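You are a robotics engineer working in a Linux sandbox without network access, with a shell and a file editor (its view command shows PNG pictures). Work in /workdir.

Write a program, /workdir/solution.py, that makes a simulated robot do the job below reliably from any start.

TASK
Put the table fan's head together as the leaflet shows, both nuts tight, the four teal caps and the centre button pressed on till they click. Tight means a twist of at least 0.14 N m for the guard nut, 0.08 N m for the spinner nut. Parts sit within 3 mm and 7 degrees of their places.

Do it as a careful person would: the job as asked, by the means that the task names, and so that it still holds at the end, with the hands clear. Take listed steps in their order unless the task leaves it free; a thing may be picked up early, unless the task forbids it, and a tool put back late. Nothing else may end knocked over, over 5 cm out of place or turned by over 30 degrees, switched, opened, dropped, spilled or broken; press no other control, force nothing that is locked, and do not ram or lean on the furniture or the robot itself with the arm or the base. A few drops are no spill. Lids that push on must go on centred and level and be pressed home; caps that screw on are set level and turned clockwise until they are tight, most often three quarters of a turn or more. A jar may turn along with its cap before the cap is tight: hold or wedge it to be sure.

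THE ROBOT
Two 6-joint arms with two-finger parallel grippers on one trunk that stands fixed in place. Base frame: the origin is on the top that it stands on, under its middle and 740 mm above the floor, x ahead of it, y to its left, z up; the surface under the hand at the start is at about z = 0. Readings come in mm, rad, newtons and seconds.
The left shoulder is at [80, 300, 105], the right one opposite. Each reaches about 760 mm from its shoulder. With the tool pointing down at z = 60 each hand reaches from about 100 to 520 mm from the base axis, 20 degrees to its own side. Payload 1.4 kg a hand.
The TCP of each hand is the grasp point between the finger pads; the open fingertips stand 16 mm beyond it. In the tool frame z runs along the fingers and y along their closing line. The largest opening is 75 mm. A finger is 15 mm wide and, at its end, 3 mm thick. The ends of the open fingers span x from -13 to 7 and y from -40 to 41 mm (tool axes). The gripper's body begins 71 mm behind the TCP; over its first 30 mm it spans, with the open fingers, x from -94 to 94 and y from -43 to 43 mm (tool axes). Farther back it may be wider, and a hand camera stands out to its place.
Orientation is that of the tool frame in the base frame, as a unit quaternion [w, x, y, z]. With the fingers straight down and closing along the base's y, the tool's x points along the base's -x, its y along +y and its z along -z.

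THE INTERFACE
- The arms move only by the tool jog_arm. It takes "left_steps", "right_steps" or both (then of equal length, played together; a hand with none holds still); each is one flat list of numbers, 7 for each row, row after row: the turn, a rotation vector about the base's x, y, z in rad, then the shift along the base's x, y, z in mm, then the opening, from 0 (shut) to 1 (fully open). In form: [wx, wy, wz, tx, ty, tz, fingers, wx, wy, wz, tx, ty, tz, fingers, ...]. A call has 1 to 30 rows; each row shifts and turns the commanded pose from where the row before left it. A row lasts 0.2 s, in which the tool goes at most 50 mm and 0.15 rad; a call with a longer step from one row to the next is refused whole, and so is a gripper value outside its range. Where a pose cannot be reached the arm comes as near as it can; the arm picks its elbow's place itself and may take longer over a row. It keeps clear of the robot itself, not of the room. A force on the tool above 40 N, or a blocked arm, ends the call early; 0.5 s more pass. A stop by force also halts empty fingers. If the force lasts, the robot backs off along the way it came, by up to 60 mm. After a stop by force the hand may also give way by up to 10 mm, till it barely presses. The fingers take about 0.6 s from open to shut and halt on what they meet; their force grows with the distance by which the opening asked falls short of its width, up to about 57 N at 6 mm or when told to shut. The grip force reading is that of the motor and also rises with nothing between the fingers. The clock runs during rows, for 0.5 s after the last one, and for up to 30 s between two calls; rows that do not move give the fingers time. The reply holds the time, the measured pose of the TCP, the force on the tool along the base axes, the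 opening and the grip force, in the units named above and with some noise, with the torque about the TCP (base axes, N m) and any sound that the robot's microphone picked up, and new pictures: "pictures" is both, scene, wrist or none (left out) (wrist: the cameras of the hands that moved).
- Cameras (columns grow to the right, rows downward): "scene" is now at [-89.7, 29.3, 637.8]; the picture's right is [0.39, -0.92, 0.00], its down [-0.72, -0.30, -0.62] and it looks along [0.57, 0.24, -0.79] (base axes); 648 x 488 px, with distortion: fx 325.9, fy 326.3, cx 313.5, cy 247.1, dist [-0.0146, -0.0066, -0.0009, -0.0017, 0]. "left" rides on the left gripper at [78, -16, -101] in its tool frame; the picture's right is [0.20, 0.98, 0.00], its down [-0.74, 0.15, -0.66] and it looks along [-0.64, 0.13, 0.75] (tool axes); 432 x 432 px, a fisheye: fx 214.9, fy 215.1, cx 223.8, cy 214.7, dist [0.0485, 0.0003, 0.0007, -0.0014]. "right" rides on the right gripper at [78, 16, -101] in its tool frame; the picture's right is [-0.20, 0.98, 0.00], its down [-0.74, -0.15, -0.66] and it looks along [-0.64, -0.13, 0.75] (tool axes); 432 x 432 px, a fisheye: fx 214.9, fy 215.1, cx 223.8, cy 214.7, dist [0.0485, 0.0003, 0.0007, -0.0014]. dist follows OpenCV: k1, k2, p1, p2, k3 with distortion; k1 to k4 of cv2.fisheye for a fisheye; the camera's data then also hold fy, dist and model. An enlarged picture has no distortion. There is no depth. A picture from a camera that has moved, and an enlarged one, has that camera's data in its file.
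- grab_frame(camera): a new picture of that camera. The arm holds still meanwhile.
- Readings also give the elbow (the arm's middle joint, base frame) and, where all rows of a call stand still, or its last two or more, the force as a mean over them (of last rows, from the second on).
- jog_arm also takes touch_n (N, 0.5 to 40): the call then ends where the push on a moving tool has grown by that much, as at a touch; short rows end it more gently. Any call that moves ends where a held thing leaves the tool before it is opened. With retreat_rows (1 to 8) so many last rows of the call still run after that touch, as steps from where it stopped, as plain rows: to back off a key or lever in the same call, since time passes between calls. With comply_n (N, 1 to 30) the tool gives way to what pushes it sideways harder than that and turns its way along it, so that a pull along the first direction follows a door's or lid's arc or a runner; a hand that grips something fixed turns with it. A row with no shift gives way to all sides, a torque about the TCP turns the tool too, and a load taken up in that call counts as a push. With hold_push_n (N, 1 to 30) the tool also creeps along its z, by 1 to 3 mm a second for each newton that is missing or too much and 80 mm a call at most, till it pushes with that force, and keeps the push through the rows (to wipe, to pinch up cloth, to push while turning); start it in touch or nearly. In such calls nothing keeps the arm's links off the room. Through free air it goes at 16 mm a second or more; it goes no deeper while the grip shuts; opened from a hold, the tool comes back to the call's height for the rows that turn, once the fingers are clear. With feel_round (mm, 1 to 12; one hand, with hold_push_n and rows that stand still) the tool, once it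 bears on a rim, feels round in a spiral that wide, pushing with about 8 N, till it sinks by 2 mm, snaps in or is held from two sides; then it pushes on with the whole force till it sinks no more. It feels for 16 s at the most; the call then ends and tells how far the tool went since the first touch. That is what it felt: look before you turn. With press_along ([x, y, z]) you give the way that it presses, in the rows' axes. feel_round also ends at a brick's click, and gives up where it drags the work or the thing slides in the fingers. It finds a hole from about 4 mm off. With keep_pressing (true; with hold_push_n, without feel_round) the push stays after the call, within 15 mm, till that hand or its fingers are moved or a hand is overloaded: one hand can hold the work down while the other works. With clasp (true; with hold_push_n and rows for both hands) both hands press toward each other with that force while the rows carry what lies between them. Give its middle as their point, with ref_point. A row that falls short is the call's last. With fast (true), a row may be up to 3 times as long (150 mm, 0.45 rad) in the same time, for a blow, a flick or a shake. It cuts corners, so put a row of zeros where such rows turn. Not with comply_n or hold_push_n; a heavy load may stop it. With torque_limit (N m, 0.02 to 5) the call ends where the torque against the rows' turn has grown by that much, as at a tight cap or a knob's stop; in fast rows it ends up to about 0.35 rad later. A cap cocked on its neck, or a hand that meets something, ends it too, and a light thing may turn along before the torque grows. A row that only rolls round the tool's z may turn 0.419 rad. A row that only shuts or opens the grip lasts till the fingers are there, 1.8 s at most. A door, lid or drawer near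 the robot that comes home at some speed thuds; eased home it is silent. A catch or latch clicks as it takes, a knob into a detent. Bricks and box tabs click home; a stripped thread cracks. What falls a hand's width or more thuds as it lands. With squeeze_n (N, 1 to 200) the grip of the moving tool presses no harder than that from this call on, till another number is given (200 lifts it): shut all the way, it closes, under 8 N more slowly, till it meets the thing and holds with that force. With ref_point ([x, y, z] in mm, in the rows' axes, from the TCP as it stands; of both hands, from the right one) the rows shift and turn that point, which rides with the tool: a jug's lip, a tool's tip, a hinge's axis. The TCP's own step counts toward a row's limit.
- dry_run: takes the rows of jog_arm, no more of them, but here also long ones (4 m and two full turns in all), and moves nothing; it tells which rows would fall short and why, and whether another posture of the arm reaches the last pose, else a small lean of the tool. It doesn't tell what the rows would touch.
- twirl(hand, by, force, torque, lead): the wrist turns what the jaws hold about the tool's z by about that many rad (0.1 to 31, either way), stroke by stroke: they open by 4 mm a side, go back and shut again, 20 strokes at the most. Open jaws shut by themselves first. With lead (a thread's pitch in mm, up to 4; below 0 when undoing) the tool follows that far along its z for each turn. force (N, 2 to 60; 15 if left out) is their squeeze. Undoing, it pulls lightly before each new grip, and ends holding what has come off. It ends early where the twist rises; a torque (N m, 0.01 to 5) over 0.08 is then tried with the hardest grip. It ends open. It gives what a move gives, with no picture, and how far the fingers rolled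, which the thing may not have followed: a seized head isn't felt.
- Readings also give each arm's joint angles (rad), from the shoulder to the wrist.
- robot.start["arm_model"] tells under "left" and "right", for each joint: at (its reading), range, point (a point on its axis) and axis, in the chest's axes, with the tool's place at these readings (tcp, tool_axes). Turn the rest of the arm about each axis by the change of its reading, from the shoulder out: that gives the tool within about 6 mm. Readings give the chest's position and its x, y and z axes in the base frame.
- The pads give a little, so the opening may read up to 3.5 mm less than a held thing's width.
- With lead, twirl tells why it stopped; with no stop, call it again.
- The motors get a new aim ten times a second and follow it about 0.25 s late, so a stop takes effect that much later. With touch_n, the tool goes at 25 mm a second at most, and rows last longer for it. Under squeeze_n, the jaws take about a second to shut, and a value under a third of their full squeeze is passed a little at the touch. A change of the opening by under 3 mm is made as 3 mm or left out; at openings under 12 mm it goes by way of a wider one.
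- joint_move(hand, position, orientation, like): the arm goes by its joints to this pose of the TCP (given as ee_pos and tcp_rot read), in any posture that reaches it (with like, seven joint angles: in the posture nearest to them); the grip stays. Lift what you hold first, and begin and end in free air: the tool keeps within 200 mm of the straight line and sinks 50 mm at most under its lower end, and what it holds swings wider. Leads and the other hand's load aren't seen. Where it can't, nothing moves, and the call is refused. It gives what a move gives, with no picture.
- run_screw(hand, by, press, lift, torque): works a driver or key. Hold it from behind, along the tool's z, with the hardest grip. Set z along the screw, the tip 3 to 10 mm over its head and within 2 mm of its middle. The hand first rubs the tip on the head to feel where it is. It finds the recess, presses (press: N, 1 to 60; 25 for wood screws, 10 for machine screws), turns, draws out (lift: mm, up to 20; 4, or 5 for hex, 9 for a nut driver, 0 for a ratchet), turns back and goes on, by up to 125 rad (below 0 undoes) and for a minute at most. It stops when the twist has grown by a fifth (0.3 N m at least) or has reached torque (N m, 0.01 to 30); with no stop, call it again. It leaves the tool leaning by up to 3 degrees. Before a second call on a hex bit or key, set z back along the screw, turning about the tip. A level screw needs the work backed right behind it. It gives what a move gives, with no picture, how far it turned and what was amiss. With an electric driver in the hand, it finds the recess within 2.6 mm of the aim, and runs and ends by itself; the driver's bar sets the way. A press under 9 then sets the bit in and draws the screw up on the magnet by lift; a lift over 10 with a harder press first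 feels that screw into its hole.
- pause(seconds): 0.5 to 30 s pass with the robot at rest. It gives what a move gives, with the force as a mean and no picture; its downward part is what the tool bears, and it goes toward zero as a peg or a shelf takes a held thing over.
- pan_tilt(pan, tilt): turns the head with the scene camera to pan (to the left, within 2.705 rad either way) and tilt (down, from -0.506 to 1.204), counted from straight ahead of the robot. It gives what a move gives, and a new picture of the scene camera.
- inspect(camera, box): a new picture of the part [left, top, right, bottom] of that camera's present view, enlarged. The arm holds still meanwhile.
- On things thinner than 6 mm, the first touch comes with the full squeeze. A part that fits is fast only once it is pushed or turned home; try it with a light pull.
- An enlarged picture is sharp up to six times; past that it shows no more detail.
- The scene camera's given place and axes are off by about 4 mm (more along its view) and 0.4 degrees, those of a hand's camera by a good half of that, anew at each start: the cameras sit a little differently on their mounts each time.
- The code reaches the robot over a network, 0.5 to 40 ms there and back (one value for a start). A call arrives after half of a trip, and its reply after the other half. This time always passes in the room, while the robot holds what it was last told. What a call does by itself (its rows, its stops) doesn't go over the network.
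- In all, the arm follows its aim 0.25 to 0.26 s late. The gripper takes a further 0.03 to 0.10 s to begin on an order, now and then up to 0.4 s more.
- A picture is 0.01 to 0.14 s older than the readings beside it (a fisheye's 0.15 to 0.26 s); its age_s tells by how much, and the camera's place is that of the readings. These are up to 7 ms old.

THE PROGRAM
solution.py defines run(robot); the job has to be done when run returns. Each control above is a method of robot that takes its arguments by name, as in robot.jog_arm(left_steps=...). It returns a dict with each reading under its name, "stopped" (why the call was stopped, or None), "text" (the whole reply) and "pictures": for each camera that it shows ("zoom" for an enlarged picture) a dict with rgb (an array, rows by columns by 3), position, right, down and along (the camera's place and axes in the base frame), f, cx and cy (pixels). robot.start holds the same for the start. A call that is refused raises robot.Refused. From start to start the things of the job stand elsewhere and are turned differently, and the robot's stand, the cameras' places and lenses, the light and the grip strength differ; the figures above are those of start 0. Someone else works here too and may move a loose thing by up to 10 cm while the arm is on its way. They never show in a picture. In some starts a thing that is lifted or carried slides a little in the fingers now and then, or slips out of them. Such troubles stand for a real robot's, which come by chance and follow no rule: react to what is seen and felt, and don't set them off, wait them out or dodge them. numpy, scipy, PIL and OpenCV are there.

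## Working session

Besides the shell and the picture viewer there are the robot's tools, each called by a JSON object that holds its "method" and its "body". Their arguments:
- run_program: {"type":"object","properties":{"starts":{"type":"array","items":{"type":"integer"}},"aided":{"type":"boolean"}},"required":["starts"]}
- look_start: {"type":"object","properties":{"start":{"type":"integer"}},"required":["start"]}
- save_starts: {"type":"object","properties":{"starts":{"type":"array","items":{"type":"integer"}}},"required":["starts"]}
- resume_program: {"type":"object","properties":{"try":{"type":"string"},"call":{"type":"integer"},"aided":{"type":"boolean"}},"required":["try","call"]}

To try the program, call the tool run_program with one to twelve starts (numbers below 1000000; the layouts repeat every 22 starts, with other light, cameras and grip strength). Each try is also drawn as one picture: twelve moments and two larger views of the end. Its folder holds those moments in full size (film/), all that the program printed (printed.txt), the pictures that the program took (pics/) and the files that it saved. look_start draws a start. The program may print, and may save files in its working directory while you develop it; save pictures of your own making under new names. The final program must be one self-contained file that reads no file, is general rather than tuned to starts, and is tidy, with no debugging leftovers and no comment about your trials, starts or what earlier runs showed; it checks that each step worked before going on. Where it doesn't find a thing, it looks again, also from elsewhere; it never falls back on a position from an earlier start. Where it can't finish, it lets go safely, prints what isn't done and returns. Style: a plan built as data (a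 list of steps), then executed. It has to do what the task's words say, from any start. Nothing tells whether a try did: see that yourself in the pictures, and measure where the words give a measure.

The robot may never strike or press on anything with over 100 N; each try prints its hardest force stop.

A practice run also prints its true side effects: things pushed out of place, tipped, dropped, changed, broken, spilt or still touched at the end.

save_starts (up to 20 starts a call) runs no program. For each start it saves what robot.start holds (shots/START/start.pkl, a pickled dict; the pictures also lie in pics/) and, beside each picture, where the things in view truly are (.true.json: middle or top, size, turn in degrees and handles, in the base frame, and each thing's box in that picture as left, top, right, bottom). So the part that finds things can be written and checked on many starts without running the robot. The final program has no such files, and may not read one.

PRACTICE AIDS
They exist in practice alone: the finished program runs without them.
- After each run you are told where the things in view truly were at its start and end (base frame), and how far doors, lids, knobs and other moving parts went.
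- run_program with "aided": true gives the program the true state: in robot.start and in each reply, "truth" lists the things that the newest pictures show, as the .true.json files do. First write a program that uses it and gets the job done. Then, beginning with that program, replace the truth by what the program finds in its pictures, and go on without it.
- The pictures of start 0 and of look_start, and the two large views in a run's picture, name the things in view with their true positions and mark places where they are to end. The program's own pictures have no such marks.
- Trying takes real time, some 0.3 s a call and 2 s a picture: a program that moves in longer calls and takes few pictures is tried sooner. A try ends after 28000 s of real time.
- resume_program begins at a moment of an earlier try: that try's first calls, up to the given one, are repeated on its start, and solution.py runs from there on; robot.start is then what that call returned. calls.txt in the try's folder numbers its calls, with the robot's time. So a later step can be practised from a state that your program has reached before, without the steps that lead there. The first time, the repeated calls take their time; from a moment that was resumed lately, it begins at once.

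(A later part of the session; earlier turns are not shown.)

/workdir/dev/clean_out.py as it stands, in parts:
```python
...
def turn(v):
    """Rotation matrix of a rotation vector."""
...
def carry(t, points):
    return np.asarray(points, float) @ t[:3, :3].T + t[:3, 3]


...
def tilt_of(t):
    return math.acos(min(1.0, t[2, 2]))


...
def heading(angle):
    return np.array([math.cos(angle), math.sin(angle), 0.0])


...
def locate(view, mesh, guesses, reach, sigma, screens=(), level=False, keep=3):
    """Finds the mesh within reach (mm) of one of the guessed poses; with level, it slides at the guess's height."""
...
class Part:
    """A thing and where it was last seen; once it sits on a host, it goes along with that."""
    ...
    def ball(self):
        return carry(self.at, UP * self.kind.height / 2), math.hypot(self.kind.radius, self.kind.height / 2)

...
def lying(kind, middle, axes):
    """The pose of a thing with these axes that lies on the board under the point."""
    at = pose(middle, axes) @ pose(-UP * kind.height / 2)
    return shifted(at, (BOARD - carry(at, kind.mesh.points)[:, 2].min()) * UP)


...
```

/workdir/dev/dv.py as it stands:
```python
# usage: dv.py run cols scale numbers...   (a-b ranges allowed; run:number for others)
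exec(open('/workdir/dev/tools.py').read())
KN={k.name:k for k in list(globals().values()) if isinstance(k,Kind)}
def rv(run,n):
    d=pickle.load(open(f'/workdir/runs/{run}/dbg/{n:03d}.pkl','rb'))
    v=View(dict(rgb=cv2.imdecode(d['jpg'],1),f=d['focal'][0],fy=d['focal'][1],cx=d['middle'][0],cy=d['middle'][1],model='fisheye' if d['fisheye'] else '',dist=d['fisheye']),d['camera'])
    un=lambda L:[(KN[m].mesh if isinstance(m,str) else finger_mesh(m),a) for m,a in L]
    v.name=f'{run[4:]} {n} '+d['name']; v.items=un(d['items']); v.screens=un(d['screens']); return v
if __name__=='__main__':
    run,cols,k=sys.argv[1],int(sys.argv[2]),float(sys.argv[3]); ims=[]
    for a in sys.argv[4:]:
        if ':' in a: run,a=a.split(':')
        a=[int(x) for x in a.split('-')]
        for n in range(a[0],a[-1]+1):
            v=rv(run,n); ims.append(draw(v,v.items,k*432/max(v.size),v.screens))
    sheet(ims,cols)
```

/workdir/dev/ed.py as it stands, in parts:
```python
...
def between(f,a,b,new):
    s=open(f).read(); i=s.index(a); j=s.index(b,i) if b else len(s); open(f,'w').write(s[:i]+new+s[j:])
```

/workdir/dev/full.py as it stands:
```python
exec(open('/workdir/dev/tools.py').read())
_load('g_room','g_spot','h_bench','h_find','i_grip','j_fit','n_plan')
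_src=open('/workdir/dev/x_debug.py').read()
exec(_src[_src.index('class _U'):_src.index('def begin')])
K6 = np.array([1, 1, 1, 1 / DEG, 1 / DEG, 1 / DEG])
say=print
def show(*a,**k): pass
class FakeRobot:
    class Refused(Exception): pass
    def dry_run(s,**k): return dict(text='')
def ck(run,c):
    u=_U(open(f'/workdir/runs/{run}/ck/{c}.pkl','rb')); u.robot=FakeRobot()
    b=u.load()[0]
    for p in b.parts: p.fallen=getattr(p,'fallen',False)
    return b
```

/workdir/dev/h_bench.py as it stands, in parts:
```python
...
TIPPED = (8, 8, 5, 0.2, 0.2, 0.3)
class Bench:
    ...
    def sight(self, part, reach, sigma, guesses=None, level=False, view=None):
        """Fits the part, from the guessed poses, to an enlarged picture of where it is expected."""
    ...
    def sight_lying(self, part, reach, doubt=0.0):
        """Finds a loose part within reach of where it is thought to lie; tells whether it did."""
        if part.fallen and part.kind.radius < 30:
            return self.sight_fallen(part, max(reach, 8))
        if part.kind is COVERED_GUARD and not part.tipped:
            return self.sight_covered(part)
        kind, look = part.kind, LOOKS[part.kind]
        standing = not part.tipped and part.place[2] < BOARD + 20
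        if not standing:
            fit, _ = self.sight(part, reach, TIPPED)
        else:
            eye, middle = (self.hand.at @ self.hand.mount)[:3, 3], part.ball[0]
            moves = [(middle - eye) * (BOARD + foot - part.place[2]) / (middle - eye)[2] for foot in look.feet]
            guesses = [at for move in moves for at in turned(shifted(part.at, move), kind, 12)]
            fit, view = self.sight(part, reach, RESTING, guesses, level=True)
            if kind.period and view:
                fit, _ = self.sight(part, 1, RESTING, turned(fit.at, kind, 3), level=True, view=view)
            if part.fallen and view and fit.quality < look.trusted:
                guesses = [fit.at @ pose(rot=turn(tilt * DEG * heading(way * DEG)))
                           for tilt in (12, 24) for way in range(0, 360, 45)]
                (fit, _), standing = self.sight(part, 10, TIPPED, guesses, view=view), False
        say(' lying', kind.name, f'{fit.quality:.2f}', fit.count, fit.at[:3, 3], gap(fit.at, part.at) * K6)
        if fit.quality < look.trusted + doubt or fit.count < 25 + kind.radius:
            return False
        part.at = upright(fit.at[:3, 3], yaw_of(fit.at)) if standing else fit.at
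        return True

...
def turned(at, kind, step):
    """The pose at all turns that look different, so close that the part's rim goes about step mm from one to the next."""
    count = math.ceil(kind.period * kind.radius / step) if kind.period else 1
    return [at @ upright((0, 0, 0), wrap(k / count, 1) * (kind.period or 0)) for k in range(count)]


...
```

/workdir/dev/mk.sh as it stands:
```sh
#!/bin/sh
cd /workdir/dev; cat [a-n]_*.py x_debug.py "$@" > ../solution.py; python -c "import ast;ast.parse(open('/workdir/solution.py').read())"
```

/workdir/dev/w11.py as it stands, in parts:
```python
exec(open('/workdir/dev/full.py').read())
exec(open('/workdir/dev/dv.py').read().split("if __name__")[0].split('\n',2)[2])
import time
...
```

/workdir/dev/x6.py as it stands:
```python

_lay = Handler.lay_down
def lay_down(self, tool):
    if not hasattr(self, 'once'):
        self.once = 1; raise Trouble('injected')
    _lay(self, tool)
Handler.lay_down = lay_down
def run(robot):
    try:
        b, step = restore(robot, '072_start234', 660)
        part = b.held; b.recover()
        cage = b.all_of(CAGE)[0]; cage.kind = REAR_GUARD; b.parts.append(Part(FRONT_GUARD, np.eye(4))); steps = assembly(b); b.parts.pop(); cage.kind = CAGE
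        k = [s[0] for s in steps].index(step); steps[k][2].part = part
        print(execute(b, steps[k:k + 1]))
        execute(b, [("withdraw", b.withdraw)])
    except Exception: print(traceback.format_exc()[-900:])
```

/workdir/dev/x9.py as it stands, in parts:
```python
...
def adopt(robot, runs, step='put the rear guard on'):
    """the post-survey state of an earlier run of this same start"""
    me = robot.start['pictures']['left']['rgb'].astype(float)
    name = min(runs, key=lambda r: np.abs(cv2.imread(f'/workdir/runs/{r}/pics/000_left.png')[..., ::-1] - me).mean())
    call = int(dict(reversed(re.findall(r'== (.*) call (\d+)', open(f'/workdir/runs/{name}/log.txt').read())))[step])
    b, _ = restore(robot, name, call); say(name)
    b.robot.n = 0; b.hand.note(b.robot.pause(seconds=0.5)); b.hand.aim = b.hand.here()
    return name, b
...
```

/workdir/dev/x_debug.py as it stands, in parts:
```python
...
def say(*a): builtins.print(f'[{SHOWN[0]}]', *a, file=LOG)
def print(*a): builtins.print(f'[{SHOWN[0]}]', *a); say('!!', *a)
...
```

```bash
cd /workdir/dev && cat > z1.py <<'E'
exec(open('/workdir/dev/full.py').read())
src=open('/workdir/dev/dv.py').read(); exec(src[src.index('KN='):src.index('if __name__')])
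np.set_printoptions(formatter={'float': lambda v: f'{v:.2f}'}, linewidth=200)
run='073_start234'
import glob
run=os.path.basename(glob.glob('/workdir/runs/073*')[0]); print(run)
for prev,n in [(17,18),(22,24),(26,28),(30,32),(34,36),(38,40),(42,44),(46,48),(50,52),(54,56),(58,60),(62,64)]:
    p=rv(run,prev); v=rv(run,n)
    prior=p.items[0][1]
    if prev==17: continue
    f0=v.items[0][1]
    fit=locate(v,CAP.mesh,[prior],12,TIPPED,v.screens,level=True)
    fit2=locate(v,CAP.mesh,[prior],12,TIPPED,v.screens,level=False)
    print(n,v.name,'axis',f0[:3,2],'| prior',prior[:3,2],'->',f'{fit.quality:.2f}',fit.count,fit.at[:3,2],carry(fit.at,7*UP),'|',f'{fit2.quality:.2f}',fit2.count)
E
python z1.py; cat tools.py | head -60
```

```text
073_start234
24 start234 24 cap q0.22 n196 axis [0.04 -0.04 1.00] | prior [0.07 -0.10 0.99] -> 0.24 212 [0.01 -0.02 1.00] [353.03 247.22 23.43] | 0.27 212
28 start234 28 cap q0.21 n184 axis [0.01 0.00 1.00] | prior [0.03 -0.03 1.00] -> 0.19 209 [0.12 0.29 0.95] [352.22 246.35 20.50] | 0.17 192
32 start234 32 cap q0.24 n170 axis [0.04 0.02 1.00] | prior [0.02 -0.03 1.00] -> 0.20 191 [0.02 -0.10 0.99] [352.45 248.14 18.15] | 0.21 188
36 start234 36 cap q0.24 n172 axis [0.03 -0.03 1.00] | prior [0.16 -0.04 0.99] -> 0.23 185 [0.12 -0.09 0.99] [352.53 248.11 21.66] | 0.27 174
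40 start234 40 cap q0.22 n207 axis [-0.11 -0.12 0.99] | prior [-0.01 -0.03 1.00] -> 0.19 195 [0.04 -0.12 0.99] [352.49 248.59 18.21] | 0.22 181
44 start234 44 cap q0.22 n179 axis [0.05 0.02 1.00] | prior [-0.02 0.00 1.00] -> 0.22 180 [0.04 0.01 1.00] [352.41 247.91 16.44] | 0.20 198
48 start234 48 cap q0.23 n186 axis [0.04 0.04 1.00] | prior [0.02 -0.03 1.00] -> 0.25 178 [0.02 -0.06 1.00] [352.17 248.58 15.42] | 0.29 184
52 start234 52 cap q0.22 n188 axis [0.04 -0.08 1.00] | prior [0.14 -0.04 0.99] -> 0.20 194 [0.15 0.09 0.99] [352.01 247.53 18.13] | 0.22 206
56 start234 56 cap q0.21 n178 axis [0.04 0.03 1.00] | prior [0.02 -0.04 1.00] -> 0.26 182 [0.02 -0.06 1.00] [352.52 248.25 15.99] | 0.20 191
60 start234 60 cap q0.21 n183 axis [0.03 -0.07 1.00] | prior [0.02 -0.03 1.00] -> 0.27 187 [0.02 -0.06 1.00] [352.58 248.09 18.14] | 0.23 190
64 start234 64 cap q0.22 n181 axis [0.04 0.00 1.00] | prior [0.01 -0.03 1.00] -> 0.24 181 [0.01 -0.05 1.00] [352.42 248.26 16.41] | 0.25 190
import sys,json,glob,pickle,os
def _load(*names):
    for n in names: exec(compile(open(f'/workdir/dev/{n}.py').read(),n+'.py','exec'),globals())
_load('a_geom','b_mesh','c_view','d_parts','e_arm','f_hand')
np.set_printoptions(precision=2,suppress=True,linewidth=170)
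def load_view(path):
    c=json.load(open(path[:-4]+'.json')); c['rgb']=cv2.imread(path)[...,::-1].copy()
    R=Rotation.from_matrix(np.array([c['right'],c['down'],c['along']]).T).as_matrix()
    v=View(c,pose(c['position'],R)); v.name=os.path.basename(path)[:-4]; return v
def draw(view,items,k=2,screens=(),gain=1.3):
    im=cv2.resize(np.clip(view.rgb[...,::-1]*gain,0,255).astype(np.uint8),None,fx=k,fy=k,interpolation=cv2.INTER_CUBIC)
    for (mesh,at),col in zip(items,[(0,0,255),(0,255,255),(255,0,255),(255,255,0)]*9):
        c=Contour(view,mesh,at,screens,4.0)
        for u in (c.pixels+0.5)*k-0.5: cv2.circle(im,tuple(np.rint(u*16).astype(int)),14,col,-1,cv2.LINE_AA,4)
    cv2.putText(im,getattr(view,'name',''),(4,16),0,0.55,(255,255,0),1)
    return im
def sheet(ims,cols,path='/workdir/pics/m.png'):
    h=max(i.shape[0] for i in ims); w=max(i.shape[1] for i in ims)
    W=np.zeros((h*((len(ims)+cols-1)//cols),w*cols,3),np.uint8)
    for i,im in enumerate(ims): W[(i//cols)*h:(i//cols)*h+im.shape[0],(i%cols)*w:(i%cols)*w+im.shape[1]]=im
    cv2.imwrite(path,W)
def dimfit(views,ats,build,P,free,reaches=(8,6,4,3,2,2),sig=None):
    """joint fit of per-view poses and shape parameters"""
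    P=dict(P); ats=list(ats); P0=dict(P); nf=len(free)
    for reach in reaches:
        mesh=build(P); F=[]
        for v,at in zip(views,ats):
            c=Contour(v,mesh,at,(),3.0); off,cl=nearest_edges(v,c,reach); F.append((c,(c.pixels*c.normals).sum(1)+off,cl))
        def miss(mesh,ats):
            out=[]
            for v,at,(c,aim,cl) in zip(views,ats,F):
                a,b=mesh.points[c.ends[:,0]],mesh.points[c.ends[:,1]]
                out.append((v.pixels(carry(at,a+(b-a)*c.share[:,None]))*c.normals).sum(1)-aim)
            return np.concatenate(out)
        cl=np.concatenate([f[2] for f in F]); m=miss(mesh,ats); J=[]
        for k in free:
            Q=dict(P);Q[k]+=1e-2; J.append((miss(build(Q),ats)-m)/1e-2)
        for i in range(len(ats)):
            for d in np.diag([1e-2]*3+[1e-4]*3):
                A=list(ats);A[i]=nudged(A[i],d); J.append((miss(mesh,A)-m)/d.max())
        J=np.stack(J,1); x=np.zeros(J.shape[1]); S=np.r_[np.full(nf,1.0),np.tile(sig if sig is not None else [.01]*3+[100]*3,len(ats))]
        for wd in (1,.7,.5,.4):
            r=m+J@x; w=cl/(1+(r/(wd*reach))**2)**2; H=J.T@(J*w[:,None])+np.diag(S); x-=np.linalg.solve(H,J.T@(w*r)+S*x)
        for k,d in zip(free,x): P[k]+=d
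        ats=[nudged(a,x[nf+6*i:nf+6*i+6]) for i,a in enumerate(ats)]
    r=m+J@x; sd=np.sqrt(np.diag(np.linalg.inv(H)))
    print('q',np.mean((cl>.25)&(abs(r)<1.2)).round(2),{k:f'{P[k]:.2f}±{s:.2f}' for k,s in zip(free,sd)})
    return P,ats
def as_view(c):
    R=Rotation.from_matrix(np.array([c['right'],c['down'],c['along']]).T).as_matrix()
    return View(c,pose(c['position'],R))
def dbg_view(path):
    d=pickle.load(open(path,'rb'))
    v=View(dict(rgb=d['rgb'],f=d['focal'][0],fy=d['focal'][1],cx=d['middle'][0],cy=d['middle'][1],model='fisheye' if d['fisheye'] else '',dist=d['fisheye']),d['camera'])
    v.name=os.path.basename(path)[:-4]+' '+d['name']; v.d=d; return v
```

```bash
cd /workdir/dev && sed -i 's/p=rv(run,prev); v=rv(run,n)/p=rv(run,prev+1); v=rv(run,n+1)/' z1.py && python z1.py
```

```text
073_start234
24 start234 25 fallen cap q0.56 n168 axis [-0.97 0.18 0.14] | prior [0.18 0.98 -0.00] -> 0.92 139 [0.18 0.98 0.01] [352.67 247.69 19.03] | 0.92 139
28 start234 29 fallen cap q0.51 n130 axis [-0.99 0.17 0.04] | prior [0.14 0.99 0.02] -> 0.87 126 [0.17 0.98 0.00] [352.20 248.13 18.53] | 0.90 126
32 start234 33 fallen cap q0.64 n147 axis [-0.97 0.17 0.19] | prior [0.18 0.98 0.00] -> 0.85 127 [0.17 0.98 0.00] [352.31 248.12 19.05] | 0.86 128
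36 start234 37 fallen cap q0.69 n130 axis [-0.98 0.17 0.10] | prior [0.18 0.98 0.00] -> 0.85 127 [0.17 0.99 -0.00] [352.49 248.23 19.82] | 0.85 127
40 start234 41 fallen cap q0.61 n156 axis [0.98 -0.17 -0.04] | prior [0.18 0.98 0.00] -> 0.87 127 [0.17 0.98 -0.00] [352.39 248.23 19.53] | 0.86 127
44 start234 45 fallen cap q0.69 n131 axis [-0.98 0.17 0.11] | prior [0.18 0.98 0.00] -> 0.79 127 [0.18 0.98 -0.00] [352.45 247.99 19.83] | 0.87 127
48 start234 49 fallen cap q0.66 n182 axis [-0.98 0.17 0.04] | prior [0.18 0.98 0.01] -> 0.89 127 [0.17 0.98 -0.00] [352.11 248.27 19.79] | 0.91 127
52 start234 53 fallen cap q0.69 n190 axis [-0.98 0.17 0.04] | prior [0.18 0.98 0.01] -> 0.84 127 [0.17 0.98 -0.00] [352.53 247.90 19.49] | 0.84 127
56 start234 57 fallen cap q0.61 n152 axis [-0.98 0.17 0.14] | prior [0.18 0.98 0.01] -> 0.87 127 [0.17 0.98 0.00] [352.54 248.10 19.49] | 0.87 127
60 start234 61 fallen cap q0.66 n134 axis [-0.98 0.17 0.06] | prior [0.18 0.98 0.01] -> 0.85 127 [0.17 0.98 0.00] [352.45 248.08 19.35] | 0.90 128
64 start234 65 fallen cap q0.71 n191 axis [-0.98 0.17 0.04] | prior [0.18 0.98 0.01] -> 0.82 128 [0.17 0.98 0.00] [352.44 248.10 19.78] | 0.81 127
```

```bash
cd /workdir/dev && cat > z2.py <<'E'
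exec(open('/workdir/dev/full.py').read())
src=open('/workdir/dev/dv.py').read(); exec(src[src.index('KN='):src.index('if __name__')])
import glob, multiprocessing as mp
jobs=[]
for d in sorted(glob.glob('/workdir/runs/0[5-7]*')):
    run=os.path.basename(d)
    if not os.path.exists(d+'/log.txt'): continue
    ns=[int(l[1:l.index(']')])+1 for l in open(d+'/log.txt') if ' fallen ' in l[:16]]
    jobs+= [(run,n) for n in ns[:14] if os.path.exists(f'{d}/dbg/{n:03d}.pkl')]
print(len(jobs))
def one(job):
    run,n=job
    try: v=rv(run,n)
    except Exception as e: return None
    if 'fallen' not in v.name: return None
    kind=[k for k in KN.values() if k.mesh is v.items[0][0]][0]; old=v.items[0][1]
    q=float(v.name.split(' q')[1].split()[0])
    if q<0.5: return None
    middle=Part(kind,old).ball[0]
    circle=np.arange(16)*22.5*DEG
    def sweep(tilt,ways):
        g=[at for way in ways for at in turned(lying(kind,middle,turn(heading(way)*tilt*DEG)),kind,4)]
        return locate(v,kind.mesh,g,10,TIPPED,v.screens,True)
    base=[sweep(t,circle if t%180 else circle[:1]) for t in (0,25,45,65,90,115,135,180)[:5 if kind in (SPACER,GUARD_NUT) else None]]
    more=[sweep(90,qq) for qq in circle.reshape(4,4)]
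    return run,n,kind.name,old,q,[(f.at,f.quality,f.count) for f in base],[(f.at,f.quality,f.count) for f in more]
with mp.Pool(8) as p: R=[r for r in p.map(one,jobs) if r]
pickle.dump(R,open('/tmp/fallen.pkl','wb')); print(len(R))
E
nproc; time python z2.py
```

```text
2
257
236
real	3m30.560s
user	6m40.742s
sys	0m4.554s
```

```bash
cd /workdir/dev && cat > z3.py <<'E'
exec(open('/workdir/dev/full.py').read())
R=pickle.load(open('/tmp/fallen.pkl','rb'))
np.set_printoptions(formatter={'float': lambda v: f'{v:.2f}'}, linewidth=200)
def pick(F,p=1,off=0.33): return max(F,key=lambda f:f[2]*max(f[1]-off,0)**p)
def d(f): return f'{tilt_of(f[0])/DEG:.0f}/{math.degrees(math.atan2(f[0][1,2],f[0][0,2])):.0f} q{f[1]:.2f} n{f[2]}'
for run,n,k,old,q,base,more in R:
    a=pick(base); b=pick(base+more); c=pick(base+more,1,0.45); e=pick(base+more,2)
    same=lambda x,y: x[0][:3,2]@y[0][:3,2]>0.9
    if not(same(a,b) and same(a,c) and same(a,e)): print(run,n,k,'old',d((old,q,0)),'| base',d(a),'| more',d(b),'| .45',d(c),'| sq',d(e))
E
python z3.py
```

```text
050_start16 12 cap old 1/-10 q0.57 n0 | base 1/-21 q0.59 n188 | more 92/8 q0.55 n243 | .45 1/-21 q0.59 n188 | sq 1/-21 q0.59 n188
050_start53 34 cap old 85/-12 q0.55 n0 | base 87/-12 q0.61 n208 | more 90/-102 q0.90 n144 | .45 90/-102 q0.90 n144 | sq 90/-102 q0.90 n144
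051_start74 198 cap old 90/-170 q0.87 n0 | base 92/-163 q0.38 n244 | more 92/-163 q0.38 n244 | .45 2/116 q0.18 n182 | sq 92/-163 q0.38 n244
073_start234 19 cap old 93/170 q0.63 n0 | base 87/-11 q0.65 n203 | more 90/80 q0.96 n137 | .45 90/80 q0.96 n137 | sq 90/80 q0.96 n137
073_start234 25 cap old 82/169 q0.56 n0 | base 82/170 q0.54 n142 | more 90/80 q0.92 n140 | .45 90/80 q0.92 n140 | sq 90/80 q0.92 n140
073_start234 29 cap old 88/170 q0.51 n0 | base 91/-10 q0.52 n130 | more 90/80 q0.89 n126 | .45 90/80 q0.89 n126 | sq 90/80 q0.89 n126
```

```bash
cd /workdir/dev && cat > /tmp/e.py <<'E'
from ed import *
between('h_bench.py','        kind, middle, view, fits = part.kind, part.ball[0], None, []\n        for tilt in (0, 25','        say(\' fallen\'','''        kind, middle, view, fits = part.kind, part.ball[0], None, []
        circle = np.arange(16) * 22.5 * DEG
        sweeps = [(0, [0]), (25, circle), (45, circle), (65, circle), *((90, quarter) for quarter in circle.reshape(4, 4))]
        if kind not in (SPACER, GUARD_NUT):
            sweeps += [(115, circle), (135, circle), (180, [0])]
        for tilt, ways in sweeps:
            guesses = [at for way in ways for at in turned(lying(kind, middle, turn(heading(way) * tilt * DEG)), kind, 4)]
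            fit, view = self.sight(part, reach, TIPPED, guesses, level=True, view=view)
            fits.append(fit)
        if part.tipped:
            fits.append(self.sight(part, reach, TIPPED, level=True, view=view)[0])
        axis = part.at[:3, 2]
        fit = max(fits, key=lambda found: found.count * max(found.quality - 0.33, 0) ** 2 * (7 + found.at[:3, 2] @ axis))
''')
E
cat ed.py; python /tmp/e.py; sed -n '/def sight_fallen/,/^def best_first/p' h_bench.py; sh mk.sh x6.py
```

```text
def sub(f,a,b,n=1):
    s=open(f).read(); assert s.count(a)>=1,(f,a); open(f,'w').write(s.replace(a,b) if n==0 else s.replace(a,b,n))
def between(f,a,b,new):
    s=open(f).read(); i=s.index(a); j=s.index(b,i) if b else len(s); open(f,'w').write(s[:i]+new+s[j:])
    def sight_fallen(self, part, reach, doubt=0.0):
        """Finds a small part that may lie in any way within reach of its place; tells whether it did."""
        kind, middle, view, fits = part.kind, part.ball[0], None, []
        for tilt in (0, 25, 45, 65, 90, 115, 135, 180)[:5 if kind in (SPACER, GUARD_NUT) else None]:
            axes = [turn(heading(way) * tilt * DEG) for way in np.arange(16 if tilt % 180 else 1) * 22.5 * DEG]
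            guesses = [at for rot in axes for at in turned(lying(kind, middle, rot), kind, 4)]
            fit, view = self.sight(part, reach, TIPPED, guesses, level=True, view=view)
            fits.append(fit)
        axis = part.at[:3, 2]
        fit = max(fits, key=lambda found: found.count * (found.quality - 0.33) * (1 + 0.08 * found.at[:3, 2] @ axis))
        say(' fallen', kind.name, [f'{tilt_of(f.at) / DEG:.0f}:{f.quality:.2f}' for f in fits], fit.count, fit.at[:3, 3])
        if view: show(view, [(kind.mesh, fit.at)], 'fallen ' + kind.name, fit, self.screens(part))
        at, look = fit.at, LOOKS[kind]
        if fit.quality < look.trusted + doubt or fit.count < 25 or not look.has_hue(view, carry(at, kind.mesh.points)):
            return False
        if kind in (SPACER, GUARD_NUT) and at[2, 2] < 0:
            at = at @ pose(kind.height * UP, turn([math.pi, 0, 0]))
        part.at = at if tilt_of(at) > 10 * DEG else upright(at[:3, 3], yaw_of(at))
        return True


def best_first(ways):Traceback (most recent call last):
  File "/tmp/e.py", line 1, in <module>
    from ed import *
ModuleNotFoundError: No module named 'ed'
```

```bash
cd /workdir/dev && PYTHONPATH=. python /tmp/e.py; sed -n '/def sight_fallen/,/^def best_first/p' h_bench.py; sh mk.sh x6.py
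```

```text
    def sight_fallen(self, part, reach, doubt=0.0):
        """Finds a small part that may lie in any way within reach of its place; tells whether it did."""
        kind, middle, view, fits = part.kind, part.ball[0], None, []
        circle = np.arange(16) * 22.5 * DEG
        sweeps = [(0, [0]), (25, circle), (45, circle), (65, circle), *((90, quarter) for quarter in circle.reshape(4, 4))]
        if kind not in (SPACER, GUARD_NUT):
            sweeps += [(115, circle), (135, circle), (180, [0])]
        for tilt, ways in sweeps:
            guesses = [at for way in ways for at in turned(lying(kind, middle, turn(heading(way) * tilt * DEG)), kind, 4)]
            fit, view = self.sight(part, reach, TIPPED, guesses, level=True, view=view)
            fits.append(fit)
        if part.tipped:
            fits.append(self.sight(part, reach, TIPPED, level=True, view=view)[0])
        axis = part.at[:3, 2]
        fit = max(fits, key=lambda found: found.count * max(found.quality - 0.33, 0) ** 2 * (7 + found.at[:3, 2] @ axis))
        say(' fallen', kind.name, [f'{tilt_of(f.at) / DEG:.0f}:{f.quality:.2f}' for f in fits], fit.count, fit.at[:3, 3])
        if view: show(view, [(kind.mesh, fit.at)], 'fallen ' + kind.name, fit, self.screens(part))
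        at, look = fit.at, LOOKS[kind]
        if fit.quality < look.trusted + doubt or fit.count < 25 or not look.has_hue(view, carry(at, kind.mesh.points)):
            return False
        if kind in (SPACER, GUARD_NUT) and at[2, 2] < 0:
            at = at @ pose(kind.height * UP, turn([math.pi, 0, 0]))
        part.at = at if tilt_of(at) > 10 * DEG else upright(at[:3, 3], yaw_of(at))
        return True


def best_first(ways):
```

{"method": "resume_program", "body": {"try": "072_start234", "call": 660}}

```text
start 234: the program ran to its end; ended at 1170 s after 104 calls; force stops 0; side effects: none; picture: runs/074_start234/film.png
truly, at the start (base frame, mm): rear guard middle [775.0, 83.0, 35.0], turned 180.0 degrees; shaft spacer middle [535.0, 260.0, 24.0], turned -180.0 degrees; fan propeller middle [642.0, 231.0, 21.0], turned 180.0 degrees; front guard middle [289.0, 111.0, 32.0], turned -168.0 degrees; guard nut middle [519.0, 205.0, 17.0], turned -178.0 degrees; spinner nut middle [423.0, 133.0, 20.0], turned 27.0 degrees; guard cap middle [385.0, 253.0, 18.0], turned -20.0 degrees; guard cap middle [435.0, 175.0, 18.0], turned -64.0 degrees; guard cap middle [305.0, 237.0, 18.0], turned 3.0 degrees; guard cap middle [434.0, 224.0, 18.0], turned 157.0 degrees; centre button middle [161.0, 91.0, 18.0], turned -2.0 degrees; fan job board middle [510.0, 145.0, 21.0], turned 180.0 degrees; fan housing middle [510.0, 100.0, 69.0], turned 180.0 degrees; fan head leaflet middle [583.0, -147.0, 133.0], turned -177.0 degrees
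truly, at the end (base frame, mm): rear guard middle [510.0, 100.0, 97.0], turned -179.0 degrees; shaft spacer middle [510.0, 100.0, 93.0], turned 162.0 degrees; fan propeller middle [508.0, 105.0, 108.0], turned 165.0 degrees; front guard middle [510.0, 100.0, 128.0], turned -179.0 degrees; guard nut middle [510.0, 100.0, 82.0], turned 78.0 degrees; spinner nut middle [510.0, 100.0, 127.0], turned 119.0 degrees; guard cap middle [573.0, 165.0, 117.0], turned -27.0 degrees; guard cap middle [407.0, 288.0, 18.0], turned -46.0 degrees; guard cap middle [575.0, 37.0, 117.0], turned 27.0 degrees; guard cap middle [434.0, 224.0, 18.0], turned 157.0 degrees; centre button middle [161.0, 91.0, 18.0], turned -2.0 degrees; fan head leaflet middle [583.0, -147.0, 133.0], turned -177.0 degrees; fan job board middle [510.0, 145.0, 21.0], turned 180.0 degrees; fan housing middle [510.0, 100.0, 69.0], turned 179.0 degrees
[8] press cap 2 on: injected
[30] []
```

```bash
cd /workdir/dev && python clean.py && cp clean_out.py ../solution.py && mkdir -p old075 && cp [a-n]_*.py x_debug.py clean_out.py old075/ && wc -l ../solution.py && awk '{ if (length($0) > 125) print FILENAME": "FNR": "length($0) }' ../solution.py; python -c "import ast;ast.parse(open('/workdir/solution.py').read())"; grep -n "say(\|show(\|state(\|begin(" ../solution.py
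```

```text
once: ['__len__']
attrs never read set()
2272 lines; longest [124, 124, 125, 125, 125, 125, 125, 125] over 140: 0 over 120: 43
2271 ../solution.py
```

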